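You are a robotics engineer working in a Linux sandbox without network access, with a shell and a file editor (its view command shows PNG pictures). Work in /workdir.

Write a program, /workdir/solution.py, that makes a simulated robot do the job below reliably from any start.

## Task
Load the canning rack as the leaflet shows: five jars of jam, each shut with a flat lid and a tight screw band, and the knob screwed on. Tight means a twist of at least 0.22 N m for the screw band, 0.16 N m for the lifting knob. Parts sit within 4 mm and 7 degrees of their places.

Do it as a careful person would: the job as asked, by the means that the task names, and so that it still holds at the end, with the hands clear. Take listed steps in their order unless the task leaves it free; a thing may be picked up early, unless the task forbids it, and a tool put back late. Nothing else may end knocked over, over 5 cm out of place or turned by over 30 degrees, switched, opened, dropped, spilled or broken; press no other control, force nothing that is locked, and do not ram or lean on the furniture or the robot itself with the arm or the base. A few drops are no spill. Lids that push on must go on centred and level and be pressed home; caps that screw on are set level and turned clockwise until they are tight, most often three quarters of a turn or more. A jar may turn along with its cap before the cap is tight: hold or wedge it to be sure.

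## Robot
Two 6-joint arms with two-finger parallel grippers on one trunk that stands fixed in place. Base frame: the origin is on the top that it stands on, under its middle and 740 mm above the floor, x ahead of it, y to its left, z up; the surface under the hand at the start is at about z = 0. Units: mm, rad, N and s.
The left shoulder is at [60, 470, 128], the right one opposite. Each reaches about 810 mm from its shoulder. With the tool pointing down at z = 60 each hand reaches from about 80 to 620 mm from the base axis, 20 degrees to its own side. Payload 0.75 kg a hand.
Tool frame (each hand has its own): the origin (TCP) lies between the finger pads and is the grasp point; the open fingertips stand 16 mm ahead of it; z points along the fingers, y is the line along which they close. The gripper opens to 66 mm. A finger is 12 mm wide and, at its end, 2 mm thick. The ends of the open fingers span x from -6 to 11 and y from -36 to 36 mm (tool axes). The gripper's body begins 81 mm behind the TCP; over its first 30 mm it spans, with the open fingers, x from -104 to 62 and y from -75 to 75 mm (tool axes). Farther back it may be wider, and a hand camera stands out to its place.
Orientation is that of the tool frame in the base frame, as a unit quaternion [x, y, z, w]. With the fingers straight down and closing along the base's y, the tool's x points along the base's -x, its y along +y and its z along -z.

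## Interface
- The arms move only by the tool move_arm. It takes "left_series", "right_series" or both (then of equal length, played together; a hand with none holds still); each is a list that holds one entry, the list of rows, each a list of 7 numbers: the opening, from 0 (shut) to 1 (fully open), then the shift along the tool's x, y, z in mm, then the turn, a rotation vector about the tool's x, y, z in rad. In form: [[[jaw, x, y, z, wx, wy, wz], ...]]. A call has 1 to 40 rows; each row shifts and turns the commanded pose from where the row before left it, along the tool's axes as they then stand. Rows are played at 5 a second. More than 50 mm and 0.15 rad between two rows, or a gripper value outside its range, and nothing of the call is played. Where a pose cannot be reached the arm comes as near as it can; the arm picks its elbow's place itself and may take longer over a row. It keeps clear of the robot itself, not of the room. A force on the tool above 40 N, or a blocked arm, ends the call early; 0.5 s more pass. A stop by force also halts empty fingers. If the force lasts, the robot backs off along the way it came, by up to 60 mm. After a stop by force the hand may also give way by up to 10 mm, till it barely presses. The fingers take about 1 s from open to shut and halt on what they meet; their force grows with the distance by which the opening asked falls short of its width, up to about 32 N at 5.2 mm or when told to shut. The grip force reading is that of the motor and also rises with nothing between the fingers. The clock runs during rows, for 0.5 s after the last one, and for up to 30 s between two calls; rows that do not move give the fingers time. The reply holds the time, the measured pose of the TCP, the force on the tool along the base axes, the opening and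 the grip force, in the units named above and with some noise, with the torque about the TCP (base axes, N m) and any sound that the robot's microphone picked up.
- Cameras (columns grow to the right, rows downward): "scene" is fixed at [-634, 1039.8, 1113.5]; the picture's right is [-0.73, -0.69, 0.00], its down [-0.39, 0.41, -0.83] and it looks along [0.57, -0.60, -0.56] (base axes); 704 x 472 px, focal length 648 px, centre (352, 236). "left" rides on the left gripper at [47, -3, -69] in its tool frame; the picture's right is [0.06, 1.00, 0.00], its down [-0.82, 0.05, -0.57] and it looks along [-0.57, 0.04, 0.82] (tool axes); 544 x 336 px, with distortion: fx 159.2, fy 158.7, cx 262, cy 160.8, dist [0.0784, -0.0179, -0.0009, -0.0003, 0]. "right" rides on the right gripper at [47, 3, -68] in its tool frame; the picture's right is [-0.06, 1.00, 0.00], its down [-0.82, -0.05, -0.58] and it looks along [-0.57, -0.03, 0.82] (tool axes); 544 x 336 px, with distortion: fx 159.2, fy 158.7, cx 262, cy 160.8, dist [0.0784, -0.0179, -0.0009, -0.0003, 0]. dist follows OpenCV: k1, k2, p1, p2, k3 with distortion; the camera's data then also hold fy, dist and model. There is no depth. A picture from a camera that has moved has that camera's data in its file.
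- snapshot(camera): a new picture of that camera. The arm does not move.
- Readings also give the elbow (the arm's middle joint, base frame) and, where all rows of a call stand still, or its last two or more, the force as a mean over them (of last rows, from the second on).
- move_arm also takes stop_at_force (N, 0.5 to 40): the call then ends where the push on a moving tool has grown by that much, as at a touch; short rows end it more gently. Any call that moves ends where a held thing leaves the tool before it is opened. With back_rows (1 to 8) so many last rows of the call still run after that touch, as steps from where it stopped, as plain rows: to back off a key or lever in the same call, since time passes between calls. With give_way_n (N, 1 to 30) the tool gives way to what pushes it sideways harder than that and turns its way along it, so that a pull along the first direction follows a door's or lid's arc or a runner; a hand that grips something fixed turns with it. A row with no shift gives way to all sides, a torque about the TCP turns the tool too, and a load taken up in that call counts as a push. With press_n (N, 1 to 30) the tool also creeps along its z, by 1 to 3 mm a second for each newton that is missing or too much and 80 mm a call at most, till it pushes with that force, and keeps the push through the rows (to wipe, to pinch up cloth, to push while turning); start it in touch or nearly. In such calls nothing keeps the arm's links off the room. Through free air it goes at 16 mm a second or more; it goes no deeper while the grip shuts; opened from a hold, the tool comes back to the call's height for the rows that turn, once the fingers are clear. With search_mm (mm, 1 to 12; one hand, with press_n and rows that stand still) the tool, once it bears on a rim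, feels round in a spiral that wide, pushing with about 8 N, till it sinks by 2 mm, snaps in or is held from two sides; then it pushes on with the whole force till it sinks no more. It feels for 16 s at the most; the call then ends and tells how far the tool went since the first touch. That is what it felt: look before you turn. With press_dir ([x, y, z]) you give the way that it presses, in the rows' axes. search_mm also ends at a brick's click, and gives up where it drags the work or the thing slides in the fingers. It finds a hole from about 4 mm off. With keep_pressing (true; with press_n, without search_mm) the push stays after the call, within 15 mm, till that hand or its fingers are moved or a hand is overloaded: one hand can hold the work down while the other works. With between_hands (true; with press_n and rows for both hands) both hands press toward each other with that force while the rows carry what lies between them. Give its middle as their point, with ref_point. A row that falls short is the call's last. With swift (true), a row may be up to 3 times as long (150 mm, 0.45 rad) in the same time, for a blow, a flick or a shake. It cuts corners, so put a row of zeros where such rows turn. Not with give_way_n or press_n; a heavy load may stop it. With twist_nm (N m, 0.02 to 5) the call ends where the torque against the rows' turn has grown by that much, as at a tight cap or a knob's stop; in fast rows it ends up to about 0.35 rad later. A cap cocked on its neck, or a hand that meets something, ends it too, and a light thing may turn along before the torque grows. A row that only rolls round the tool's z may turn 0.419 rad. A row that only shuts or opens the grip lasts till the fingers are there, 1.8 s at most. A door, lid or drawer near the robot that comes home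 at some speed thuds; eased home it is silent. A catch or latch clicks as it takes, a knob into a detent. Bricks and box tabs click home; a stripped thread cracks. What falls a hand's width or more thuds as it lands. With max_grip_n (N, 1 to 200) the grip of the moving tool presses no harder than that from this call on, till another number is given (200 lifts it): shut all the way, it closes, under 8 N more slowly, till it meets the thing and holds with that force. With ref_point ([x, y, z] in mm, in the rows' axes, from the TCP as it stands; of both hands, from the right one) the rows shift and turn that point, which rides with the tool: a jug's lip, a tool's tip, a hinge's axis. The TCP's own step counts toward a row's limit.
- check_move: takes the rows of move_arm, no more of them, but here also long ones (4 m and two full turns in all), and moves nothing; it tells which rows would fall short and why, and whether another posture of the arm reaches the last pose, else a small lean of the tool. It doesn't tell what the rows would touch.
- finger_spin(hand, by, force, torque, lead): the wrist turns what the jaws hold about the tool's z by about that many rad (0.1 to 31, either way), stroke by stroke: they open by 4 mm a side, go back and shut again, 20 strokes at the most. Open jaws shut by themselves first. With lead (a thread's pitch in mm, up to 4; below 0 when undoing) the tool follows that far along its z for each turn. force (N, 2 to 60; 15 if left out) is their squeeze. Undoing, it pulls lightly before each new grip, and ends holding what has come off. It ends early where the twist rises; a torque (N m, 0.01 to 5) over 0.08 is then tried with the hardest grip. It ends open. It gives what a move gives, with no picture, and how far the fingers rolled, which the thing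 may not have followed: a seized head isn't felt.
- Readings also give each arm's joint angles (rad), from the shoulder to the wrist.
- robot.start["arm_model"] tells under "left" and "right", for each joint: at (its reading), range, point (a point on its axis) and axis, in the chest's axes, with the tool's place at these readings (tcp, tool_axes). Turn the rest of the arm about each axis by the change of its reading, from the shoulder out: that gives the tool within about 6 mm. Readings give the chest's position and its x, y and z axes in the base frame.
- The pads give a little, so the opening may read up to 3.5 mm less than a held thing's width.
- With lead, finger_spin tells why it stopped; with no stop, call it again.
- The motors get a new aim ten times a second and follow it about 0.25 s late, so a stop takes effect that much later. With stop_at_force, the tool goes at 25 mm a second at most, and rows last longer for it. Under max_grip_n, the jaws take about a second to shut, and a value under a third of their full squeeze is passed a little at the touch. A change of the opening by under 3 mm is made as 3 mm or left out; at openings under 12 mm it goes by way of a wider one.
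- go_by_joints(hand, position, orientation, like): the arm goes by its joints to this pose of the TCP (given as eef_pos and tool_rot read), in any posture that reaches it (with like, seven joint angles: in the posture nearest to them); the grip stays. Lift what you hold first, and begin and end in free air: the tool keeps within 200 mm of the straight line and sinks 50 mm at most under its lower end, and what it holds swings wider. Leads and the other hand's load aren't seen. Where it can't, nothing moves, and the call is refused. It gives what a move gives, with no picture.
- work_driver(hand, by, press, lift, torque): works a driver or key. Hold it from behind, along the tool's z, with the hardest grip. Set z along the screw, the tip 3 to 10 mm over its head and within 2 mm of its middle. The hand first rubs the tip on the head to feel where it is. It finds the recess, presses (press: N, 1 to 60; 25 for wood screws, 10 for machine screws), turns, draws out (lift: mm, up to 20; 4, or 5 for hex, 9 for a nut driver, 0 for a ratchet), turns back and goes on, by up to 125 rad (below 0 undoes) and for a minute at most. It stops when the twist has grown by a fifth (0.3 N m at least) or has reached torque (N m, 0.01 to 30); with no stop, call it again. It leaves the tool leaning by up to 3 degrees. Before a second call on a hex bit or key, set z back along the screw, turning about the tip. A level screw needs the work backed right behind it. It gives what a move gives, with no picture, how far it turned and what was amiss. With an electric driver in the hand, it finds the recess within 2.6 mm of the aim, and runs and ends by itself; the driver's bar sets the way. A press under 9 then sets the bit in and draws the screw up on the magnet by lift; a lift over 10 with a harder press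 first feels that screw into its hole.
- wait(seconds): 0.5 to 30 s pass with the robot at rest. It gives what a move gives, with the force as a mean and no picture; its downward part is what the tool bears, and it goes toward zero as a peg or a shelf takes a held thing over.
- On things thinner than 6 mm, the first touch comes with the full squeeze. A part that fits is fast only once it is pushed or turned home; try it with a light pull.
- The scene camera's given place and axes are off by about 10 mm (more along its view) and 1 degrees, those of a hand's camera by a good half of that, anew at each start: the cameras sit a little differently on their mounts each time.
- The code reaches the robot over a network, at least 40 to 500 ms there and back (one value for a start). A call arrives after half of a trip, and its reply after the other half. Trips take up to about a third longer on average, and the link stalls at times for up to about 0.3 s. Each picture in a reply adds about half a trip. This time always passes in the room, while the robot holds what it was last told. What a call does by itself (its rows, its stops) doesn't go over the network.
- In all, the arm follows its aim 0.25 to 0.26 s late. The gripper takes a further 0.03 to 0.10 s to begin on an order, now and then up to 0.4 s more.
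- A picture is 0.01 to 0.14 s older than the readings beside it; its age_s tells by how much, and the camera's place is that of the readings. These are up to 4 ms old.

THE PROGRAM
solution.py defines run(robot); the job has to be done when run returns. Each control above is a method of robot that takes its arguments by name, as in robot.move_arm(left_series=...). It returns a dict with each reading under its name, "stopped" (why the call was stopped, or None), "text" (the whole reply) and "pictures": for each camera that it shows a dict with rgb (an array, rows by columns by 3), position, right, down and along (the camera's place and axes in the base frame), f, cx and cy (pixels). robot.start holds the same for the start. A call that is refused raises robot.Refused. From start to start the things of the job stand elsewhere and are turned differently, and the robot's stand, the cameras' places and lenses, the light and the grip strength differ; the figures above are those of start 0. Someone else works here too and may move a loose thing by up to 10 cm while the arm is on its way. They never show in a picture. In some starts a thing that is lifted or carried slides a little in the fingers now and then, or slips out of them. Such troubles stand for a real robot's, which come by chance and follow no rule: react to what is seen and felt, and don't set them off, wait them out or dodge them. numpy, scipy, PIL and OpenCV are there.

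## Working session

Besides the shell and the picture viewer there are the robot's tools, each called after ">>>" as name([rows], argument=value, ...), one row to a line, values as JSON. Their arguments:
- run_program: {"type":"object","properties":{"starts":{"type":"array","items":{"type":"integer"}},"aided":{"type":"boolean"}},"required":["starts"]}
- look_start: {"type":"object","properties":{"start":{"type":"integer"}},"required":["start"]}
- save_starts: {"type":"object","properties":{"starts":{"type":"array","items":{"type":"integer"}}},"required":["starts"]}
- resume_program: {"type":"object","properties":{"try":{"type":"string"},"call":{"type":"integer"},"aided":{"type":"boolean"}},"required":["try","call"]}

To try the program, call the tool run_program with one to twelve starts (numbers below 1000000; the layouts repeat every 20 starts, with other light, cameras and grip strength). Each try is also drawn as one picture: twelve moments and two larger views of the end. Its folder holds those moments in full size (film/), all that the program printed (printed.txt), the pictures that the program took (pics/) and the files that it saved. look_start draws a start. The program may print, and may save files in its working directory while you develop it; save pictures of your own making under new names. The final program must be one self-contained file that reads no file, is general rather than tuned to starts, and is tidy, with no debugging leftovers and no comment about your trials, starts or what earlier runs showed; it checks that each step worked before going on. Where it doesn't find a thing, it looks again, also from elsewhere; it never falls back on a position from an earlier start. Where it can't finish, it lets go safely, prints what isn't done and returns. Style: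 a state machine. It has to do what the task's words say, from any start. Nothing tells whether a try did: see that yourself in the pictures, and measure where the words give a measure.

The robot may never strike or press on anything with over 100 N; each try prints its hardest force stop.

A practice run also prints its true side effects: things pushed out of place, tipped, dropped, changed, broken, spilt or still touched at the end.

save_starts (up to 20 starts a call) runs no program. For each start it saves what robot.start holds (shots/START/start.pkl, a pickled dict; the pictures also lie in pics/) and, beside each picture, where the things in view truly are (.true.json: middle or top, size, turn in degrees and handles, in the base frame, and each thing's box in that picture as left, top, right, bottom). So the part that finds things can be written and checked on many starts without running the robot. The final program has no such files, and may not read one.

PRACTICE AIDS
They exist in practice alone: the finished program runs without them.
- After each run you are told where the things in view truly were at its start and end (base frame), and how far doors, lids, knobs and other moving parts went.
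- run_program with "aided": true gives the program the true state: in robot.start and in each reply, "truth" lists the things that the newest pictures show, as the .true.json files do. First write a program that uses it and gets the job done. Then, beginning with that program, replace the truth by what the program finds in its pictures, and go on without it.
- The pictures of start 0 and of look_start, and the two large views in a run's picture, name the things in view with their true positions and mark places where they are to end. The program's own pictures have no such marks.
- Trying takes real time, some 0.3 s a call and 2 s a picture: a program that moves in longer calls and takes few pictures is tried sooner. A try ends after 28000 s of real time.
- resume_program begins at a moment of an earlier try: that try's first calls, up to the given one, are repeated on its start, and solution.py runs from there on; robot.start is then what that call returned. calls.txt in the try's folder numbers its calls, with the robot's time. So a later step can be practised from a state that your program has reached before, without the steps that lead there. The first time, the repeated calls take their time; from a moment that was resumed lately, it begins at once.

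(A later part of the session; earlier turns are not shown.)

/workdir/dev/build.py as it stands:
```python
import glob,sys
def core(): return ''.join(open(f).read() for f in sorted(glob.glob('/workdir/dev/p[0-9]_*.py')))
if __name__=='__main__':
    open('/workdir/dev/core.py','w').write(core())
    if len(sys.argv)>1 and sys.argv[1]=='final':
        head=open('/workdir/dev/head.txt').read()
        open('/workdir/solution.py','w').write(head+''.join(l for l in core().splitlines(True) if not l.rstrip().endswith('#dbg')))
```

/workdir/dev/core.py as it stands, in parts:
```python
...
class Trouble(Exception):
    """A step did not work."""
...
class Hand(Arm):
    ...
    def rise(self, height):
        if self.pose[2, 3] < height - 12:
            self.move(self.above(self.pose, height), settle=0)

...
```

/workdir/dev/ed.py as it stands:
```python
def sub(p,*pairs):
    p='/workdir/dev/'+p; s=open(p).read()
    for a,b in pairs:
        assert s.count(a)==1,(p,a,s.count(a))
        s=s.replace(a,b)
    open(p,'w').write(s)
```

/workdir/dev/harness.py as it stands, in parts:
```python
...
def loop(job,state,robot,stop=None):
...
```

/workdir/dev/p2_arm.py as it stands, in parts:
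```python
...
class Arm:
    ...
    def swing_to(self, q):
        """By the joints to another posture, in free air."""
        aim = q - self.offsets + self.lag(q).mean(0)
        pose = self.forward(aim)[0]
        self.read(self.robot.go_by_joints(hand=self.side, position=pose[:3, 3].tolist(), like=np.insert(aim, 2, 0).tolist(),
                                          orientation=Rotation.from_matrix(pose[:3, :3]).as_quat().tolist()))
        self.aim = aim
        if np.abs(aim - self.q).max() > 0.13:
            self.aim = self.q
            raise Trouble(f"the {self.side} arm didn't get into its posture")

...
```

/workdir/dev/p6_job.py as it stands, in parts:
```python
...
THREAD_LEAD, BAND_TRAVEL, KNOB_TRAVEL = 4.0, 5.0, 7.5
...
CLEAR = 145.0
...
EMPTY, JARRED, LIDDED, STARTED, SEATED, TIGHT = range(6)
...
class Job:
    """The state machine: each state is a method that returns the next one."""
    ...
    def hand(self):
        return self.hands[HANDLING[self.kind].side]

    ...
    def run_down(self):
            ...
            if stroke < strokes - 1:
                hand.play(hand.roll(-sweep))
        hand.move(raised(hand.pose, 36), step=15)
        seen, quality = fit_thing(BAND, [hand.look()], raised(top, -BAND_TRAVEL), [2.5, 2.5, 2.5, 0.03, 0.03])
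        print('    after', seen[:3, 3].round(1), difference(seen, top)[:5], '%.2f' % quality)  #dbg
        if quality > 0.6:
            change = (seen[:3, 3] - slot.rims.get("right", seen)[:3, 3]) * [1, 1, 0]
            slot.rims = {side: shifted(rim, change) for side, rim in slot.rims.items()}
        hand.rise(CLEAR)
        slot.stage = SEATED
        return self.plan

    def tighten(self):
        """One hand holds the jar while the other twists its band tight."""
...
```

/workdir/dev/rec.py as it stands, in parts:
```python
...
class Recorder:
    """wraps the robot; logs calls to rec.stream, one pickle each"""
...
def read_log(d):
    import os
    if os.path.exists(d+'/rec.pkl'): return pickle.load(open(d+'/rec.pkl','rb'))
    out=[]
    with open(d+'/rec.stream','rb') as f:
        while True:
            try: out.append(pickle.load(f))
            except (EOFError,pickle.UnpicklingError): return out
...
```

```bash
cd /workdir; cat dev/p5_hand.py dev/p4_things.py
```

```text
# ---------------------------------------------------------------- a hand with its camera

TALLEST = 100.0
OFFSET_SPREAD = np.radians([1.3, 0.5, 0.5, 3.0, 2.2, 2.5])


def box(*spans):
    return np.stack(np.meshgrid(*[np.linspace(a, b, int(np.ceil((b - a) / 12)) + 1) for a, b in spans]), -1).reshape(-1, 3)


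def gripper_points(width):
    """Points of the gripper in the tool frame: fingers, rail, bracket, camera and wrist."""
    fingers = [(x, side * (width / 2 + y), 16 - h) for h in range(0, 97, 6) for side in (1, -1)
               for x in np.linspace(max(-2.3 - 0.365 * h, -28), min(7.5 + 0.2 * h, 20), 3 + h // 16)
               for y in (0.1 * h, min(2 + 0.44 * h, 34))]
    return np.vstack([fingers, box((-28, 22), (-75, 75), (-108, -81)), box((-106, -20), (-25, 25), (-140, -94)),
                      box((30, 62), (-16, 16), (-88, -57)), box((-28, 28), (-35, 35), (-230, -108))])


class Hand(Arm):
    """An arm with its camera, and the pose in the tool frame of what it holds."""

    def __init__(self, robot, side):
        super().__init__(robot, side)
        self.nominal = inv(self.tool) @ camera_pose(robot.start["pictures"][side])
        self.mount = self.nominal
        self.kind = self.held = self.sureness = None

    def look(self):
        return View(self.robot.snapshot(camera=self.side)["pictures"][self.side], self.pose, self.mount, self.width)

    def bearing(self, point):
        return heading_of(point - self.shoulder)

    def within_reach(self, pose):
        """The pose, with the fingers leant from or toward the shoulder as far as the reach needs; or None."""
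        axis = np.cross(level(self.bearing(pose[:3, 3])), UP)
        for lean in (0, 0.06, -0.06, 0.12, -0.12, 0.2, -0.2, 0.3, -0.3, 0.4, -0.4, 0.5, -0.5, 0.65):
            leant = nudged(pose, np.r_[0, 0, 0, lean * axis])
            if self.posture(leant) is not None:
                return leant
        return None

    def above(self, pose, height):
        """The pose at this height, within reach."""
        high = self.within_reach(raised(pose, height - pose[2, 3]))
        if high is None:
            raise Trouble(f"the {self.side} arm can't get above {np.round(pose[:3, 3])}")
        return high

    def rise(self, height):
        if self.pose[2, 3] < height - 12:
            self.move(self.above(self.pose, height), settle=0)

    def fly(self, pose, height):
        """Up to the height, across, and down to the pose if that is lower."""
        self.rise(height)
        self.travel(self.above(pose, max(height, pose[2, 3])))
        if pose[2, 3] < height - 1:
            self.move(pose)

    def line_up(self, pose, point, height, axis=UP):
        """Brings the tool over the pose, so that one of its points stands this far up the axis from its place."""
        place = apply(pose, point)
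        goal = self.solve(pose, self.q + self.offsets)
        if goal is None:
            raise Trouble(f"the {self.side} arm can't reach {np.round(place)}")
        start = self.forward(self.inched(goal, point, place + (height + 10) * axis))[0]
        self.move(start, step=20, settle=3)
        if apart(self.pose, start) > 3:
            self.move(start)
        for more in (4.5, 2.5, 1.2, 0):
            off = apply(self.pose, point) - place
            if off @ axis < height - 0.5 or (more < 4 and np.linalg.norm(np.cross(off, axis)) < 0.45):
                break
            self.inch(point, place + min(height + more, off @ axis - 0.8) * axis)
            print('      inch', apply(self.pose, point) - place - (height + more) * axis)  #dbg

    def lower(self, pose, point, entry, beyond):
        """Down to a pose whose last stretch is a fit, and a little beyond, pressing lightly; gives the height that is left."""
        self.line_up(pose, point, entry + 2.5)
        place = apply(pose, point)
        for height in np.linspace(entry, -beyond, int(np.clip((entry + beyond) / 3.4, 1, 3)) + 1)[1:]:
            self.inch(point, place + height * UP, free=False)
            left = apply(self.pose, point) - place
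            print('      down', '%.1f' % height, left, self.reply[self.side + '_contact_force'])  #dbg
            if left[2] > height + 2.2:
                break
        return left[2]

    def grip(self, width, force=200):
        """Shuts the fingers on a thing of this width."""
        self.set_jaw(0, max_grip_n=force)
        if not -6 < self.width - width < 3:
            raise Trouble(f"the {self.side} fingers shut to {self.width:.0f} mm on a thing of {width:.0f} mm")

    def wring(self, twist, step):
        """Twists what the fingers grip, step by step, until it bears this torque about the upright; tells whether it does."""
        for _ in range(12):
            if not self.play(self.roll(step, step / 2 + 1e-6)):
                break
            about_upright = self.reply[self.side + "_moment"][2]
            print('      twist %.2f %.2f' % (self.twist, about_upright))  #dbg
            if self.twist > 1.5 * twist or (self.twist > twist and about_upright > 0.75 * twist):
                return True
        return False

    def take(self, kind, thing, force):
        """Shuts the fingers on the thing at this pose."""
        self.grip(kind.width, force)
        self.kind, self.held, self.sureness = kind, inv(self.pose) @ thing, 0.6
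        self.held[1, 3] = 0

    def let_go(self):
        """Eases the arm and opens the fingers."""
        rows = self.bear(0) + self.still(1)
        self.jaw, self.kind = 1.0, None
        self.play(rows + self.still(3))

    def holds(self):
        return self.kind is not None and 0.45 * self.kind.width < self.width < self.kind.width + 5

    @property
    def carry_height(self):
        """The tool's height at which what it holds clears all that stands on the table."""
        return TALLEST + max(30.0, apply(self.held, -self.kind.height * UP)[2] + 18)

    def check_hold(self, view):
        """Measures how the thing sits in the fingers and leaves it out of the view; tells whether it shows clearly."""
        if not self.holds():
            raise Trouble(f"the {self.kind.name} slipped out of the fingers")
        own = copy(view)
        own.tool = np.eye(4)
        down = -self.held[:3, 2] * min(1.0, self.kind.height / 40)
        held, quality = fit_thing(self.kind, [own], self.held, [1.5, 0.5, 1.5, 0.015, 0.06])
        if quality < 0.75:
            fits = [fit_thing(self.kind, [own], shifted(self.held, slide * down), [4, 0.5, 4, 0.03, 0.2]) for slide in (0, 8, 16)]
            better = max(fits, key=lambda f: f[1])
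            held, quality = better if better[1] > quality + 0.1 else (held, quality)
        print('    held', held[:3, 3].round(1), held[:3, 2], '%.2f' % quality, 'was', self.held[:3, 3].round(1), self.held[:3, 2], self.width)  #dbg
        slid = np.linalg.norm(difference(held, self.held) * [1, 1, 0.7, 25, 25, 0]) > 2.5
        if quality > (0.6 if slid else self.sureness):
            self.held, self.sureness = held, quality
        view.hide(view.tool @ self.held, self.kind.width / 2 + 2, self.kind.height)
        return quality > 0.55


def find_offsets(hands, sightings):
    """Sets the arms' joint offsets from (hand, joint readings, rack in the tool frame) of a rack at rest.

    Gives the rack's pose and the worst misfit in mm.
    """
    hand, q, seen = sightings[-1]
    rough = hand.forward(q)[0] @ seen
    start = frame(rot(UP * heading_of(rough[:3, 0])), rough[:3, 3] * [1, 1, 0])

    def rack(x):
        return nudged(start, np.r_[x[12:14], 0, 0, 0, x[14]])

    def misfit(x):
        offsets = dict(zip(hands, x[:12].reshape(2, 6)))
        return np.concatenate([difference(hand.forward(q + offsets[hand])[0] @ seen, rack(x)) * [1, 1, 1, 250, 250, 250]
                               for hand, q, seen in sightings])

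    x = np.zeros(15)
    for scale in (20, 3, 0.5):
        x = fit(misfit, x, np.r_[OFFSET_SPREAD, OFFSET_SPREAD, 60, 60, 0.3], scale)
    for hand, offsets in zip(hands, x[:12].reshape(2, 6)):
        hand.offsets = offsets
    return rack(x), float(np.abs(misfit(x)).max())

# ---------------------------------------------------------------- jars, lids, bands and the knob

RADIAL = np.array([level(a) for a in np.linspace(0, 2 * np.pi, 72, endpoint=False)])
OPPONENT = np.array([[0.17, 1.0, 0.35], [0.17, -1.0, 0.35], [0.17, 0.0, -0.7]])
MAT_TOP = 8.0


class Kind:
    """A round thing. Its pose has the origin in the middle of its top and z up its axis.

    Each ring of its outline is (radius, height, side, inner, tint). Side 1 is the arc toward the
    camera and -1 the far one; an inner ring is seen against what lies inside it; tint is 1 where the
    kind's colour is on the thing's own side of the ring and -1 where it is on the other.
    """

    def __init__(self, name, width, height, top, slant, colour, face, rings):
        self.name, self.width, self.height, self.top, self.slant = name, width, height, top, slant
        self.colour, self.face, self.rings = colour, face, np.array(rings, float)

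    def outline(self, view, pose):
        """Points of the outline that the view shows, their pixels, the way into the thing and their tints."""
        eye = apply(inv(pose), view.eye)
        radius, height, side, inner, _ = self.rings.T[:, :, None]
        points = radius[..., None] * RADIAL + height[..., None] * UP
        sight = unit(eye - points)
        shown = (sight * RADIAL).sum(2) * side > 0.03
        for k in np.flatnonzero(inner):
            passing = points + sight * ((height[k] - height) / sight[..., 2])[..., None]
            blocked = (inner > 0) & (np.hypot(passing[..., 0], passing[..., 1]) > radius[k] - 0.3)
            blocked[k] = False
            shown &= ~blocked
        ring, place = np.nonzero(shown)
        points, inward = points[shown], RADIAL[place] * (2 * inner[ring] - 1)
        uv = view.project(points, pose)
        normals = unit(view.project(points + np.cross(UP, inward), pose) - uv)[:, ::-1] * [1, -1]
        normals *= np.sign(((view.project(points + inward, pose) - uv) * normals).sum(1))[:, None]
        clear = view.shows(uv - 3 * normals) & view.shows(uv)
        return points[clear], uv[clear], normals[clear], self.rings[ring[clear], 4]


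JAR = Kind("jar", 55, 66, 72, 0.17, "glossy jam", (0, 17), [(21.5, -8.9, -1, 1, -1), (20.9, 0, 1, 1, -1), (24.4, 0.2, -1, 0, 0)])
LID = Kind("lid", 50, 5, 19, 0.05, "steel", (0, 23), [(25.05, 0, -1, 0, 1), (25.1, -0.5, 1, 0, 1)])
BAND = Kind("band", 57, 15, 21, 0.15, "gold", (21, 28), [(28.6, -0.5, -1, 0, 1), (20.5, -0.5, 1, 1, 1), (28.1, -15.8, 1, 0, 1)])
KNOB = Kind("knob", 32, 26, 26, 0.05, "black", (0, 14), [(15.7, -2.2, -1, 0, 1), (15.7, -13.6, 1, 0, 1)])
LYING = 1.71  # the tilt of a knob that rests on the rim of its head
KNOB_PARTS = [np.vstack([radius * RADIAL[::3] + height * UP for radius, height in rings])
              for rings in ([(13.5, 0), (15.5, -2), (15.5, -12), (8, -17)], [(8, -17), (8, -26)])]


def colour_edges(view, uv, normals, reach):
    """Where the colour first leaves the background's, along each normal; and whether it does so clearly."""
    for span, softness in ((reach, 12.0), (1.0, 1e3)):
        places, steps = across(uv, normals, span)
        colours = sample(view.rgb, places) @ OPPONENT
        gap = np.linalg.norm(colours - colours[:, :3].mean(1, keepdims=True), axis=2)
        offsets, rise = steepest(gap * softness / (gap + softness), steps, span)
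        uv = uv + offsets[:, None] * normals
    return uv, rise > 3.0


def search_outline(kind, views, guess, spread):
    """The nudge of the guess, out of many random ones, that lays the outline on the strongest edges."""
    draws, middle, scatter = np.random.default_rng(0), np.zeros(6), np.diag(spread ** 2)
    for gap in (4.0, 3.0, 2.5, 2.0, 1.5):
        tries = draws.multivariate_normal(middle, scatter, 250)
        turns = Rotation.from_rotvec(tries[:, 3:]).as_matrix() @ guess[:3, :3]
        scores = -0.004 * ((tries / spread) ** 2).sum(1)
        for view in views:
            points, _, normals, tints = kind.outline(view, nudged(guess, middle))
            uv = view.project(points @ turns.transpose(0, 2, 1) + (guess[:3, 3] + tries[:, :3])[:, None])
            within, without = uv + gap * normals, uv - gap * normals
            contrast = np.linalg.norm((sample(view.rgb, within) - sample(view.rgb, without)) @ OPPONENT, axis=2)
            colour = view.colours[kind.colour]
            marks = contrast / (contrast + 20) + 0.5 * tints * (sample(colour, within) - sample(colour, without))
            scores += marks.sum(1) / max(len(points), 20) / len(views)
        best = tries[np.argsort(-scores)[:20]]
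        middle, scatter = best.mean(0), 1.5 * np.cov(best.T) + np.diag((0.04 * spread) ** 2)
    return middle


def fit_thing(kind, views, guess, spread, search=True):
    """The pose near the guess that fits the outline in these views, and the share of the outline that bears it out."""
    spread = np.r_[spread, 1e-6]
    x = search_outline(kind, views, guess, spread) if search else np.zeros(6)

    def misfit(x):
        pose = nudged(guess, x)
        return np.concatenate([((view.project(points, pose) - uv) * normals).sum(1) for view, points, uv, normals in edges])

    for reach in (3, 2, 1.5):
        edges, count = [], 0
        for view in views:
            points, uv, normals, _ = kind.outline(view, nudged(guess, x))
            uv, clear = colour_edges(view, uv, normals, reach)
            edges.append((view, points[clear], uv[clear], normals[clear]))
            count += len(points)
        if count < 25:
            return guess, 0.0
        x = fit(misfit, x, spread, 0.25 * reach, 3)
    return nudged(guess, x), float((np.abs(misfit(x)) < 0.7).sum() / max(count, 45))


def fit_knob(views, middle):
    """The pose of the knob near a place, whichever way up it rests, and how well its shape covers the black there."""
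    patches = []
    for view in views:
        black, seen, _ = view.plan(view.colours["glossy black"], middle - 36, middle + 36, middle[2], 1.0)
        patches.append((view.eye, ndimage.binary_opening(black > 0.3, disc(0, 3.2, 1.0) > 0), seen))

    def pose_of(x):
        axes = rot(x[3] * np.cross(UP, level(x[4])))
        return frame(axes, middle + x[:3] + 10 * axes[:, 2])

    def match(x):
        both, either, pose = 0.0, 1.0, pose_of(x)
        for eye, black, seen in patches:
            shape = np.zeros(black.shape, np.uint8)
            for part in KNOB_PARTS:
                rays = apply(pose, part) - eye
                cells = (eye + rays * (middle[2] - eye[2]) / rays[:, 2:] - middle + 36)[:, 1::-1]
                cv2.fillConvexPoly(shape, cv2.convexHull((16 * cells).astype(np.int32)), 1, shift=4)
            both, either = both + np.count_nonzero(shape & black & seen), either + np.count_nonzero((shape | black) & seen)
        return both / either

    draws, fits = np.random.default_rng(0), []
    for tilt, way in [(0, 0), (np.pi, 0), *product((1.1, LYING), np.arange(0, 6, np.pi / 4))]:
        x, spread = np.array([0, 0, 0, tilt, way]), np.array([5, 5, 4, 0, 0.4])
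        for width in np.geomspace(1, 0.1, 4 if len(views) == 1 else 24):
            x = max([x, *(x + width * spread * draws.normal(size=(30, 5)))], key=match)
        fits.append((pose_of(x), match(x) - 0.01 * tilt))
    return max(fits, key=lambda f: f[1])


def resting_knob(place, tilt, way):
    """The pose of the knob at rest on a place, with its top tilted toward a heading."""
    axes = rot(tilt * np.cross(UP, level(way)))
    return frame(axes, place - (np.vstack(KNOB_PARTS) @ axes[2]).min() * UP)


def disc(inside, outside, cell):
    steps = np.arange(-np.ceil(outside / cell), np.ceil(outside / cell) + 1) * cell
    radii = np.hypot(*np.meshgrid(steps, steps))
    kernel = ((radii >= inside) & (radii <= outside)).astype(np.float32)
    return kernel / kernel.sum()


def likely_places(kind, view, low, high, height):
    """Places at this height where a patch of the kind's colour and size shows, the best first."""
    colour, seen, points = view.plan(view.colours[kind.colour], np.subtract(low, 40), np.add(high, 40), height, 2.0)
    seen = (seen & (np.linalg.norm((points - view.eye)[..., :2], axis=2) < 1.7 * (view.eye[2] - height))).astype(np.float32)

    def share(inside, outside):
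        kernel = disc(inside, outside, 2.0)
        shown = cv2.filter2D(seen, -1, kernel, borderType=cv2.BORDER_CONSTANT)
        return cv2.filter2D(colour * seen, -1, kernel, borderType=cv2.BORDER_CONSTANT) / (shown + 0.02), shown

    inside, outside = kind.face
    score, shown = share(inside, outside)
    score = score - 0.8 * share(outside + 5, outside + 10)[0] - (share(0, inside - 7)[0] if inside else 0)
    score = blur(np.where(shown > 0.7, score, 0), 1.0)
    peaks = (score == ndimage.maximum_filter(score, 11)) & (score > 0.3)
    places = points[peaks][np.argsort(-score[peaks])]
    return [p for p in places if (p[:2] > low).all() and (p[:2] < high).all()][:12]


def share_of(view, colour, pose, radii):
    """How much of these circles round the pose's origin has the colour, of what the view shows of them."""
    uv = view.project(RADIAL * np.reshape(radii, (-1, 1, 1)), pose).reshape(-1, 2)
    shown = view.shows(uv)
    return float(sample(view.colours[colour], uv)[shown].sum() / max(shown.sum(), 1))


def face_share(kind, view, pose):
    inside, outside = kind.face
    return share_of(view, kind.colour, pose, np.linspace(inside + 1.5, outside - 3, 3))


def find_things(kind, view, low, high):
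    """The things of a kind that the view shows standing in a stretch of the table: (pose, quality) each."""
    found = []
    for place in likely_places(kind, view, low, high, kind.top):
        if any(np.linalg.norm(pose[:3, 3] - place) < 0.6 * kind.width for pose, _ in found):
            continue
        if kind is KNOB:
            pose, quality = frame(origin=place), fit_knob([view], place - 6 * UP)[1]
        else:
            pose, quality = fit_thing(kind, [view], frame(origin=place), [4, 4, 3, kind.slant, kind.slant])
        clear = share_of(view, "table", frame(origin=pose[:3, 3]), kind.width / 2 + np.array([10, 18]))
        if quality > 0.6 and abs(pose[2, 3] - kind.top) < 14 and face_share(kind, view, pose) > 0.4 and clear > 0.35:
            found.append((pose, quality))
    return found
```

```bash
cd /workdir; cat dev/p3_view.py; cat dev/harness.py dev/exp.py dev/rec.py; cat solution.py
```

```text
# ---------------------------------------------------------------- pictures

# A finger's outline in the tool frame, with y counted from the inner face: far edge, tip, near edge.
FINGER = np.array([[[-2.28, 0, 15.85], [-26.96, 6.89, -52.07]],
                   [[-2.28, 0, 15.85], [7.48, 0, 15.87]],
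                   [[7.48, 1.78, 15.87], [17.83, 24.64, -35.95]]])


def blur(image, sigma):
    return cv2.GaussianBlur(image, (0, 0), sigma)


def sample(image, uv):
    """The image's values at pixel places."""
    flat = np.asarray(uv, np.float32).reshape(-1, 2)
    padded = np.resize(flat, (-(-max(len(flat), 1) // 256), 256, 2))
    values = cv2.remap(image, padded, None, cv2.INTER_LINEAR, borderMode=cv2.BORDER_REPLICATE)
    return values.reshape(-1, *image.shape[2:])[:len(flat)].reshape(uv.shape[:-1] + image.shape[2:])


def fit(residual, x, spread, scale=0.5, rounds=4):
    """Robust Gauss-Newton for residuals in pixels; x is drawn toward 0 with the given spread."""
    x, spread = np.array(x, float), np.asarray(spread, float)
    for _ in range(rounds):
        r = residual(x)
        slopes = np.stack([(residual(x + e * 1e-3) - r) * 1e3 for e in np.diag(spread)], 1)
        weighted = slopes.T / (scale ** 2 + r ** 2)
        x -= spread * np.linalg.solve(weighted @ slopes + np.eye(len(x)), weighted @ r + x / spread)
    return x


def steepest(profiles, steps, reach):
    """Where each profile (sampled every half pixel) rises most within reach, and by how much."""
    rise = profiles[:, 4:] - profiles[:, :-4]
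    places = steps[2:-2]
    best = np.where(np.abs(places) <= reach, rise * (1 - 0.3 * (places / reach) ** 2), -np.inf).argmax(1)
    near = np.clip(best[:, None] + np.arange(-3, 4), 0, len(places) - 1)
    weights = np.maximum(np.take_along_axis(rise, near, 1), 0) ** 3 + 1e-12
    return (weights * places[near]).sum(1) / weights.sum(1), rise[np.arange(len(rise)), best]


def across(uv, normals, reach):
    """Pixel places along each normal, and their distances."""
    steps = np.arange(-np.ceil(reach) - 2.5, np.ceil(reach) + 2.6, 0.5)
    return uv[:, None] + steps[:, None] * normals[:, None], steps


def camera_pose(picture):
    axes = np.array([picture["right"], picture["down"], picture["along"]]).T
    return frame(rot(rotvec(axes)), picture["position"])


class View:
    """A picture of a hand's camera, with the tool's pose and the camera's place on the tool."""

    def __init__(self, picture, tool, mount, width):
        self.rgb = blur(picture["rgb"].astype(np.float32), 0.5)
        self.grey = self.rgb.mean(2)
        self.size = np.array(self.grey.shape[::-1])
        self.focal = np.array([picture["f"], picture.get("fy", picture["f"])])
        self.centre = np.array([picture["cx"], picture["cy"]]) - 0.5
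        self.dist = picture.get("dist", np.zeros(5))
        self.tool, self.mount, self.width = tool, mount, width
        self.free = self.beside_fingers()

    @property
    def pose(self):
        return self.tool @ self.mount

    @property
    def eye(self):
        return self.pose[:3, 3]

    @cached_property
    def colours(self):
        """For each colour of the job, 1 at the pixels that have it."""
        red, green, blue = np.log(blur(self.rgb, 0.7) + 3).transpose(2, 0, 1)
        red, blue = red - green, blue - green
        wood = (red > 0.0) & (red < 0.6) & (blue < -0.14) & (red + blue > -0.25)
        teal = (red < -0.13) & (red + blue < -0.1) & (blue > -0.16)
        light = self.grey / np.percentile(self.grey[self.free > 0], 40)
        jam = (red > 0.3) & (red + blue > 0.27)
        black = (light < 0.58) & (red + blue > -0.1) & (red < 0.3)
        masks = {"jam": jam, "glossy jam": jam | ((light > 1.2) & (red > 0.15) & (red + blue > 0.09)),
                 "steel": (red + blue > -0.07) & (red < 0.22) & (blue > -0.14) & (self.grey > 50),
                 "gold": (blue < -0.16) & (red + blue < -0.16),
                 "black": black, "glossy black": black | ((light < 1.0) & ~wood & ~teal & (red < 0.3)),
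                 "wood": wood, "teal": teal, "table": wood | teal}
        return {name: blur(mask.astype(np.float32), 0.7) for name, mask in masks.items()}

    def pixels(self, local):
        """Pixel places of points in the camera's frame."""
        k1, k2, p1, p2 = self.dist[:4]
        depth = np.maximum(local[..., 2], 1.0)
        x, y = local[..., 0] / depth, local[..., 1] / depth
        r2 = np.minimum(x * x + y * y, 3.6)
        gain = 1 + r2 * (k1 + r2 * k2)
        return np.stack([x * gain + 2 * p1 * x * y + p2 * (r2 + 2 * x * x),
                         y * gain + p1 * (r2 + 2 * y * y) + 2 * p2 * x * y], -1) * self.focal + self.centre

    def project(self, points, pose=None):
        """Pixel places of points in the base frame, or in the frame of the given pose."""
        return self.pixels(apply(inv(self.pose) if pose is None else inv(self.pose) @ pose, points))

    def rays(self, uv):
        local = np.concatenate([(uv - self.centre) / self.focal, np.ones(uv.shape[:-1] + (1,))], -1)
        for _ in range(8):
            local[..., :2] += 0.9 * (uv - self.pixels(local)) / self.focal
        return unit(local @ self.pose[:3, :3].T)

    def on_plane(self, uv, height, pose=np.eye(4)):
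        """Where the pixels' rays meet the plane at this height, in the frame of the pose."""
        eye, rays = apply(inv(pose), self.eye), self.rays(uv) @ pose[:3, :3]
        return eye + rays * ((height - eye[2]) / np.minimum(rays[..., 2:], -1e-3))

    def beside_fingers(self):
        """1 for the pixels that show neither the fingers nor the picture's border."""
        free = np.zeros(self.grey.shape, np.uint8)
        free[3:-3, 3:-3] = 1
        shares = np.linspace(0, 1.15, 12)[:, None]
        far, _, near = FINGER[:, :1] + shares * (FINGER[:, 1:] - FINGER[:, :1])
        for side in (1, -1):
            outline = (np.vstack([far[::-1], FINGER[1, 1:], near]) + [0, self.width / 2, 0]) * [1, side, 1]
            uv = self.project(outline, self.tool)
            edge = self.centre[0] + side * 900
            uv = np.vstack([uv, [[edge, uv[-1, 1] - 25], [edge, 900], [uv[0, 0], 900]]])
            cv2.fillPoly(free, [uv.round().astype(np.int32)], 0)
        return cv2.erode(free, np.ones((5, 5), np.uint8)).astype(np.float32)

    def hide(self, pose, radius, height):
        """Leaves out the pixels that a round thing with its top at this pose covers."""
        circle = radius * np.array([level(a) for a in np.linspace(0, 2 * np.pi, 24)])
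        uv = self.project(np.vstack([circle, circle - height * UP]), pose)
        cv2.fillConvexPoly(self.free, cv2.convexHull(uv.round().astype(np.int32)), 0.0)

    def shows(self, uv):
        return sample(self.free, uv) > 0.9

    def plan(self, image, low, high, height, cell, pose=None):
        """The image as seen from above on a level plane: values, visibility and the cells' places."""
        x, y = np.meshgrid(np.arange(low[0], high[0], cell), np.arange(low[1], high[1], cell), indexing="ij")
        points = np.stack([x, y, np.full(x.shape, float(height))], -1)
        uv = self.project(points, pose)
        return sample(image, uv), self.shows(uv), points


def find_mount(views, nominal):
    """The camera's true place on the tool, from the outlines of the fingers; None if they don't fit."""
    shares = [np.linspace(0.08, 0.92, 24), np.linspace(0.25, 0.75, 4), np.linspace(0.08, 0.85, 24)]
    line = np.vstack([a + t[:, None] * (b - a) for (a, b), t in zip(FINGER, shares)])
    ahead = np.vstack([np.tile(unit(b - a), (len(t), 1)) for (a, b), t in zip(FINGER, shares)])
    outward = np.r_[np.full(24, -1.0), np.ones(28)]
    spread = np.array([6, 6, 10, 0.01, 0.01, 0.01])

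    def mount(x):
        return nominal @ frame(rot(x[3:]), x[:3])

    def outline(view, x):
        points = np.stack([line, line + ahead]) + [0, view.width / 2, 0]
        uv, beyond = view.pixels(apply(inv(mount(x)), np.concatenate([points, points * [1, -1, 1]], 1)))
        return uv, unit(beyond - uv)[:, ::-1] * [1, -1] * np.r_[outward, -outward][:, None]

    def contrast(x, gap):
        total = 0.0
        for view, soft in zip(views, softened):
            uv, normals = outline(view, x)
            total += np.clip(sample(soft, uv + gap * normals) - sample(soft, uv - gap * normals), -0.3, 0.6).mean()
        return total

    def misfit(x):
        return np.concatenate([((outline(view, x)[0] - uv) * normals).sum(1)[ok] for view, uv, normals, ok in edges])

    softened = [np.log(blur(view.grey, 1.5) + 5) for view in views]
    draws, x = np.random.default_rng(0), np.zeros(6)
    for count, width, gap in ((500, 0.85, 8), (300, 0.3, 5), (200, 0.1, 3)):
        x = max([x, *(x + draws.normal(size=(count, 6)) * spread * width)], key=lambda v: contrast(v, gap))
    for reach in (8, 5, 3, 2.5):
        edges = []
        for view in views:
            uv, normals = outline(view, x)
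            places, steps = across(uv, normals, reach)
            profiles = sample(view.grey, places)
            rough = steepest(np.log(profiles + 10), steps, reach)[0]
            uv = uv + rough[:, None] * normals
            places, steps = across(uv, normals, 1.5)
            offsets, rise = steepest(sample(view.grey, places), steps, 1.5)
            inside = ((uv > 3) & (uv < view.size - 4)).all(1)
            edges.append((view, uv + offsets[:, None] * normals, normals, inside & (rise > 8)))
        x = fit(misfit, x, spread, 0.4)
    return mount(x) if (np.abs(misfit(x)) < 0.6).sum() > 50 * len(views) else None


# ---------------------------------------------------------------- the rack

PLATE_RADIUS, PLATE_TOP, HOLE_PITCH = 101.0, 6.0, 12.0
HOLES = np.array([HOLE_PITCH * (k + 4 / 3) * level(2 * np.pi * i / count) + PLATE_TOP * UP
                  for k, count in enumerate((8, 14, 20, 27, 33, 39, 46)) for i in range(count)])
HOLE_TREE = cKDTree(HOLES)


def dark_spots(view, low, high, pose=None):
    """Pixel places of the hole-sized dark spots at the height of the rack's plate."""
    shade, seen, points = view.plan(np.log(view.grey + 5), low, high, PLATE_TOP, 0.75, pose)
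    spots = blur(shade, 4.0) - blur(shade, 1.7)
    i, j = np.nonzero(((spots == ndimage.maximum_filter(spots, 9)) & (spots > 0.09) & seen)[2:-2, 2:-2])
    i, j = i + 2, j + 2
    top, before, after = spots[i, j], np.stack([spots[i - 1, j], spots[i, j - 1]]), np.stack([spots[i + 1, j], spots[i, j + 1]])
    places = points[i, j]
    places[:, :2] += (0.375 * (after - before) / (2 * top - after - before + 1e-9)).T
    return view.project(places, pose)


def match_holes(view, uv, rack, spread, gates=(3.5, 2.0, 1.2)):
    """Fits the rack's pose to the dark spots; gives it and the number of holes that match."""
    x = np.zeros(6)
    for gate in gates:
        gaps, which = HOLE_TREE.query(view.on_plane(uv, PLATE_TOP, nudged(rack, x)))
        near = gaps < gate
        if near.sum() < 8:
            return rack, 0
        x = fit(lambda v: (view.project(HOLES[which[near]], nudged(rack, v)) - uv[near]).ravel(), x, spread, gate / 4, 3)
    rack = nudged(rack, x)
    return rack, int((HOLE_TREE.query(view.on_plane(uv, PLATE_TOP, rack))[0] < 0.9).sum())


def search_rack(view, low, high):
    """The rack's pose from the pattern of its holes, looked for in a stretch of the top; or None."""
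    uv = dark_spots(view, np.subtract(low, PLATE_RADIUS), np.add(high, PLATE_RADIUS))
    red, green, blue = sample(blur(view.rgb, 3), uv).T
    uv = uv[(red < 1.35 * blue) & (green < 1.25 * red)]
    if len(uv) < 40:
        return None
    spots = view.on_plane(uv, PLATE_TOP)[:, :2]
    tree = cKDTree(spots)
    regular = (np.abs(tree.query(spots, 5)[0][:, 1:] - 13) < 4.5).sum(1) >= 3
    if regular.sum() < 25:
        return None
    middle = spots[regular][np.argmax(cKDTree(spots[regular]).query_ball_point(spots[regular], 70, return_length=True))]
    for _ in range(4):
        middle = spots[regular & (np.linalg.norm(spots - middle, axis=1) < 110)].mean(0)
    near = np.linalg.norm(spots - middle, axis=1) < 135
    uv, spots = uv[near], spots[near]
    centres = middle + np.stack(np.meshgrid(*[np.arange(-50, 50.1, 1.25)] * 2), -1).reshape(-1, 2)
    rounds = np.linalg.norm(spots - centres[:, None], axis=2) / HOLE_PITCH
    scales = np.arange(0.92, 1.081, 0.02)
    scores = np.array([(np.cos(2 * np.pi * (rounds * s - 4 / 3)) * (rounds * s < 7.9)).sum(1) for s in scales])
    scores[scores < ndimage.maximum_filter(scores.reshape(-1, 81, 81), 3).reshape(scores.shape)] = 0
    spread = np.array([15, 15, 15, 0.06, 0.06, 0.06])
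    best, most = None, 39
    for s, c in zip(*np.unravel_index(np.argsort(-scores, axis=None)[:4], scores.shape)):
        start = frame(origin=view.eye + scales[s] * (np.r_[centres[c], 0] - view.eye))

        def off_circle(x):
            radii = np.hypot(*view.on_plane(uv, PLATE_TOP, nudged(start, x))[:, :2].T) / HOLE_PITCH - 4 / 3
            return HOLE_PITCH * (radii - np.clip(np.round(radii), 0, 6))

        rack = nudged(start, fit(off_circle, np.zeros(6), spread, 1.0, 6))
        places = view.on_plane(uv, PLATE_TOP, rack)
        turns = [rot(UP * a) for a in np.radians(np.arange(0, 360, 0.75))]
        turn = max(turns, key=lambda t: np.exp(-HOLE_TREE.query(places @ t)[0] ** 2 / 4).sum())
        rack, count = match_holes(view, uv, rack @ frame(turn), spread)
        if count > most:
            best, most = rack, count
        if count > 0.7 * len(uv):
            break
    return None if best is None else track_rack(view, best)[0]


def track_rack(view, rack, spread=(6, 6, 6, 0.03, 0.03, 0.03)):
    """The rack's pose near a known one, and the number of holes that bear it out."""
    uv = dark_spots(view, (-102, -102), (102, 102), rack)
    return match_holes(view, uv, rack, spread)
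"""dev only: runs a Job with checkpoints; resumes from a checkpoint"""
import sys,pickle,traceback,time,os,json; sys.path.insert(0,'/workdir/dev')
import core
from core import *
from rec import Recorder
np.set_printoptions(precision=2,suppress=True,linewidth=200)
KINDS={k.name:k for k in (JAR,LID,BAND,KNOB)}
class P(pickle.Pickler):
    def persistent_id(s,o):
        if isinstance(o,Recorder): return 'robot'
        if isinstance(o,Kind): return o.name
def save(job,state,robot):
    os.makedirs('ck',exist_ok=True); P(open('ck/%03d.pkl'%robot.n,'wb')).dump((job,state.__name__ if state else None))
def load(path,robot):
    class U(pickle.Unpickler):
        def persistent_load(s,i): return robot if i=='robot' else KINDS[i]
    job,name=U(open(path,'rb')).load()
    if robot is not None: robot.n=int(os.path.basename(path)[:-4])
    return job,name
def loop(job,state,robot,stop=None):
    try:
        while state:
            save(job,state,robot); print('[%d] %s'%(robot.n,state.__name__),job.kind.name if job.kind else '',job.slots.index(job.slot) if job.slot in job.slots else '','t=%.0f'%max(h.reply['time'] for h in job.hands.values()),flush=True)
            if stop and stop(job,state): break
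            robot.tag=state.__name__
            state=job.step(state)
        save(job,state,robot); print('[%d] end'%robot.n,[s.stage for s in job.slots],job.post.stage)
    except Exception: traceback.print_exc(file=sys.stdout)
    finally: robot.save()
from harness import *
def tr(robot,near):
    s=''; y={}
    for t in sorted(robot.truth or [],key=lambda t:t['name']):
        m=np.array(t['centre'])
        if (np.linalg.norm(m[:2]-near[:2])<25 or 'rack' in t['name']) and 'lid' not in t['name']: s+=' %s %s y%d t%d'%(t['name'][-4:],m.astype(int),t['yaw'],t['tilt']); y[t['name'][-3:]]=t['yaw']
    return s+(' rel %d'%((y['jar']-y['and'])%360) if 'jar' in y and 'and' in y else '')
def end(robot):
    robot.save(); print('\n'*3+' '*2000)
import pickle, zlib, numpy as np
class Recorder:
    """wraps the robot; logs calls to rec.stream, one pickle each"""
    def __init__(s,robot,keep_truth=True):
        s._r=robot; s.start=robot.start; s.Refused=robot.Refused; s.tag=None; s.truth=robot.start.get('truth'); s.n=0
        s.f=open('rec.stream','wb'); pickle.dump(('start',{},robot.start),s.f)
    def __getattr__(s,name):
        f=getattr(s._r,name)
        def g(**k):
            r=f(**k); s.n+=1; pickle.dump((name,dict(k,tag=s.tag,n=s.n),r),s.f); s.f.flush()
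            if r.get('truth') is not None: s.truth=r['truth']
            return r
        return g
    def save(s): s.f.flush()
def read_log(d):
    import os
    if os.path.exists(d+'/rec.pkl'): return pickle.load(open(d+'/rec.pkl','rb'))
    out=[]
    with open(d+'/rec.stream','rb') as f:
        while True:
            try: out.append(pickle.load(f))
            except (EOFError,pickle.UnpicklingError): return out
def shots(path):
    """[(tag, side, picture, last move reply, truth)]"""
    log=pickle.load(open(path,'rb')); last=log[0][2]; out=[]
    for n,k,r in log[1:]:
        if n=='snapshot': out.append((k['tag'],k['camera'],r['pictures'][k['camera']],last,r.get('truth')))
        elif 'time' in r: last=r
    return log[0][2],out
import sys,os; sys.path.insert(0,'/workdir/dev')
from exp import *
def run(robot):
    robot=Recorder(robot); job,name=load('/workdir/runs/020_start40/ck/296.pkl',robot)
    loop(job,getattr(job,name),robot); print('='*3000)
```

```bash
cd /workdir; ls runs | tail -8; python3 - <<'E'
import sys; sys.path.insert(0,'dev')
from rec import read_log
import glob
d=sorted(glob.glob('runs/021*'))[0]
log=read_log(d)
for n,k,r in log:
    t=r.get('truth') or []
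    for x in t:
        if 'knob' in x['name']: print(k.get('n'),n,k.get('tag'),x)
print(log[-1][2]['text'])
print([k for k in log[-1][2]])
E
tail -40 runs/021*/printed.txt | cut -c1-200 | head -38
```

```text
017_start67
017_start71
017_start74
018_start1001
019_start67
020_start40
020_start67
021_start40
time: 755.4
left_eef_pos: [289.5, 369.8, 211.8]
left_tool_rot: [0.0, 1.0, 0.002, 0.0]
left_contact_force: [-0.4, 0.1, 0.2]
left_mean force: [-0.12, -0.08, -0.1]
left_moment: [0.03, 0.01, -0.02]
left_width: 65.9
left_finger_force: 0.0
left_joint angles: [0.414, -0.356, 0.0, 1.988, -0.003, 1.511, 0.415]
left_elbow: [15.1, 490.1, 430.0]
right_eef_pos: [307.0, -362.0, 216.0]
right_tool_rot: [-0.005, 1.0, 0.009, 0.004]
right_contact_force: [6.8, 2.8, 0.8]
right_mean force: [6.97, 3.38, 2.22]
right_moment: [-0.01, -0.28, 0.0]
right_width: 65.9
right_finger_force: 0.2
right_joint angles: [0.403, -0.304, 0.0, 1.929, 0.014, 1.503, 0.389]
right_elbow: [30.0, -482.9, 431.8]
right joints allow a turn about the tool's z of: [2.618, -3.316]
chest position: [-0.1, -0.0, 127.8]
chest axes: [[1.0, 0.0, 0.0], [0.0, 1.0, 0.0], [0.0, 0.0, 1.0]]
['stopped', 'text', 'time', 'left_eef_pos', 'left_tool_rot', 'left_contact_force', 'left_mean force', 'left_moment', 'left_width', 'left_finger_force', 'left_joint angles', 'left_elbow', 'right_eef_pos', 'right_tool_rot', 'right_contact_force', 'right_mean force', 'right_moment', 'right_width', 'right_finger_force', 'right_joint angles', 'right_elbow', "right joints allow a turn about the tool's z of", 'chest position', 'chest axes', 'truth', 'pictures']
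[357] pick knob  t=594
    near [ 367.  -291.5   32.4] [-0.05 -0.04  1.  ] 1.00 0.99 0.0
      inch [-1.65 -0.75 -1.47]
      inch [ 1.06 -0.92 -0.78]
      inch [-2.03  0.39  0.02]
      inch [0.67 0.05 0.13]
    at [ 0.4  -0.06  1.12] [ 0.   -0.01  0.  ]
    held [ 0.5 -0.1  1.2] [-0.03 -0.   -1.  ] 1.00 was [1.7 0.  1.6] [-0.01 -0.   -1.  ] 30.0
[368] place knob  t=609
    held [ 0.4 -0.4  2.2] [-0.02 -0.01 -1.  ] 0.83 was [ 0.5 -0.1  1.2] [-0.03 -0.   -1.  ] 29.6
    rack 51 68 [-0.39 -0.45  0.31  0.   -0.   -0.  ]
      inch [ 0.34 -0.36 -0.26]
      inch [ 0.5  -0.39 -0.78]
      inch [ 0.34 -0.63 -1.22]
      inch [-1.48 -0.37 -3.07]
      down -2.0 [-1.43 -0.41  2.27] [-3.1, -7.6, 4.8]
    thread -1.8661400152133751 [ 1.82 -4.84 -1.72] 0.040272310035708046 30.0
[381] plan knob  t=634
[381] screw_knob knob  t=634
    rack 0 71 [0. 0. 0. 0. 0. 0.]
    rack 0 64 [0. 0. 0. 0. 0. 0.]
    RACK MOVED [-1.43 -5.83  0.    0.    0.   -0.  ]
    stroke True 30.3 0.03 2.608646052310574 [ 0.39  0.24 -0.77] None
    stroke True 30.3 0.07 2.6078571290095427 [-0.93  1.06 -0.59] None
    stroke True 30.3 0.06 2.605921200144819 [ 0.68 -2.24 -0.54] None
    stroke True 30.3 0.04 2.608920085535503 [-0.25  0.94 -0.78] None
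    stroke True 30.3 0.07 2.6158160774687103 [ 0.02 -0.74 -0.47] None
    stroke True 30.3 0.02 2.6060140779254457 [-1.52  0.33 -0.79] None
    stroke False 30.3 -0.31 2.2181184118809836 [ 0.22 -0.44 -0.54] stopped in row 13 (right hand): the torque grew by the amount asked; the commanded pose is now the measured one
      twist -0.22 -0.22
      twist -0.12 -0.12
      twist 0.07 0.07
      twist 0.12 0.12
      twist 0.31 0.31
    knob [206.4  -45.58 118.47] 0.68 True
[432] plan knob  t=752
[432] finish knob  t=752
Done: five jars are shut tight in the rack, and the knob is screwed on.
```

```bash
cd /workdir; cat dev/ed.py
python3 - <<'E'
import sys; sys.path.insert(0,'dev')
from rec import read_log
import glob,collections
keys=collections.Counter(); snd=collections.Counter()
for d in sorted(glob.glob('runs/017*'))[:4]+sorted(glob.glob('runs/02*')):
    try: log=read_log(d)
    except Exception as e: continue
    for n,k,r in log:
        for key in r: keys[key]+=1
        for l in r.get('text','').splitlines():
            if not l.startswith(('left','right','chest','time')): snd[(d,l[:110])]+=1
    del log
print(keys)
for k,v in list(snd.items())[:60]: print(v,k)
E
```

```text
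def sub(p,*pairs):
    p='/workdir/dev/'+p; s=open(p).read()
    for a,b in pairs:
        assert s.count(a)==1,(p,a,s.count(a))
        s=s.replace(a,b)
    open(p,'w').write(s)
Counter({'stopped': 2847, 'text': 2847, 'truth': 2847, 'pictures': 2847, 'time': 2304, 'left_eef_pos': 2304, 'left_tool_rot': 2304, 'left_contact_force': 2304, 'left_moment': 2304, 'left_width': 2304, 'left_finger_force': 2304, 'left_joint angles': 2304, 'left_elbow': 2304, 'right_eef_pos': 2304, 'right_tool_rot': 2304, 'right_contact_force': 2304, 'right_moment': 2304, 'right_width': 2304, 'right_finger_force': 2304, 'right_joint angles': 2304, 'right_elbow': 2304, 'chest position': 2304, 'chest axes': 2304, 'left_mean force': 1829, 'right_mean force': 1829, "right joints allow a turn about the tool's z of": 1651, "left joints allow a turn about the tool's z of": 632, 'taken': 544, 'arm_model': 7, 'stopped in row 13 (right hand)': 1})
32 ('runs/017_start1001', 'taken')
35 ('runs/017_start1005', 'taken')
146 ('runs/017_start62', 'taken')
135 ('runs/017_start63', 'taken')
95 ('runs/020_start40', 'taken')
81 ('runs/020_start67', 'taken')
20 ('runs/021_start40', 'taken')
1 ('runs/021_start40', 'stopped in row 13 (right hand): the torque grew by the amount asked; the commanded pose is now the measured on')
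```

```bash
cd /workdir; cp -r dev dev_old8 2>/dev/null; rm -rf dev_old8/old* ; mv dev_old8 dev/old8; python3 - <<'E'
import sys; sys.path.insert(0,'dev')
from ed import sub
sub('p2_arm.py',('''        """By the joints to another posture, in free air."""
''','''        """By the joints to another posture, in free air."""
        if q is None:
            raise Trouble(f"the {self.side} arm has no posture for its next place")
'''))
sub('p6_job.py',('''        hand.rise(CLEAR)
        slot.stage = SEATED
''','''        hand.rise(CLEAR)
        if quality > 0.6 and seen[2, 3] > guess[2, 3] - 0.4 * BAND_TRAVEL:
            raise Trouble("a band didn't go down its thread")
        slot.stage = SEATED
'''))
sub('rec.py',('''            if r.get('truth') is not None''','''            for l in r.get('text','').splitlines():
                if not l.startswith(('left','right','chest','time','taken')): print('    NOTE',s.n,l[:150])
            if r.get('truth') is not None'''))
E
python3 dev/build.py
cat > dev/full.py <<'E'
import sys; sys.path.insert(0,'/workdir/dev')
from exp import *
def run(robot):
    robot=Recorder(robot); job=Job(robot); loop(job,job.fit_cameras,robot); print('='*3000)
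E
python3 dev/build.py final; cp solution.py dev/final_candidate.py; python3 -m pyflakes solution.py 2>&1 | head; wc solution.py; python3 -c "import solution"; df -h /workdir | tail -1; du -sh runs
```

```text
python3.13: No module named pyflakes
 1721 10536 84917 solution.py
/dev/vda        252G  3.7G   78G   5% /
2.3G	runs
```

```bash
cd /workdir; cp dev/full.py solution.py
```

```text
(no output)
```

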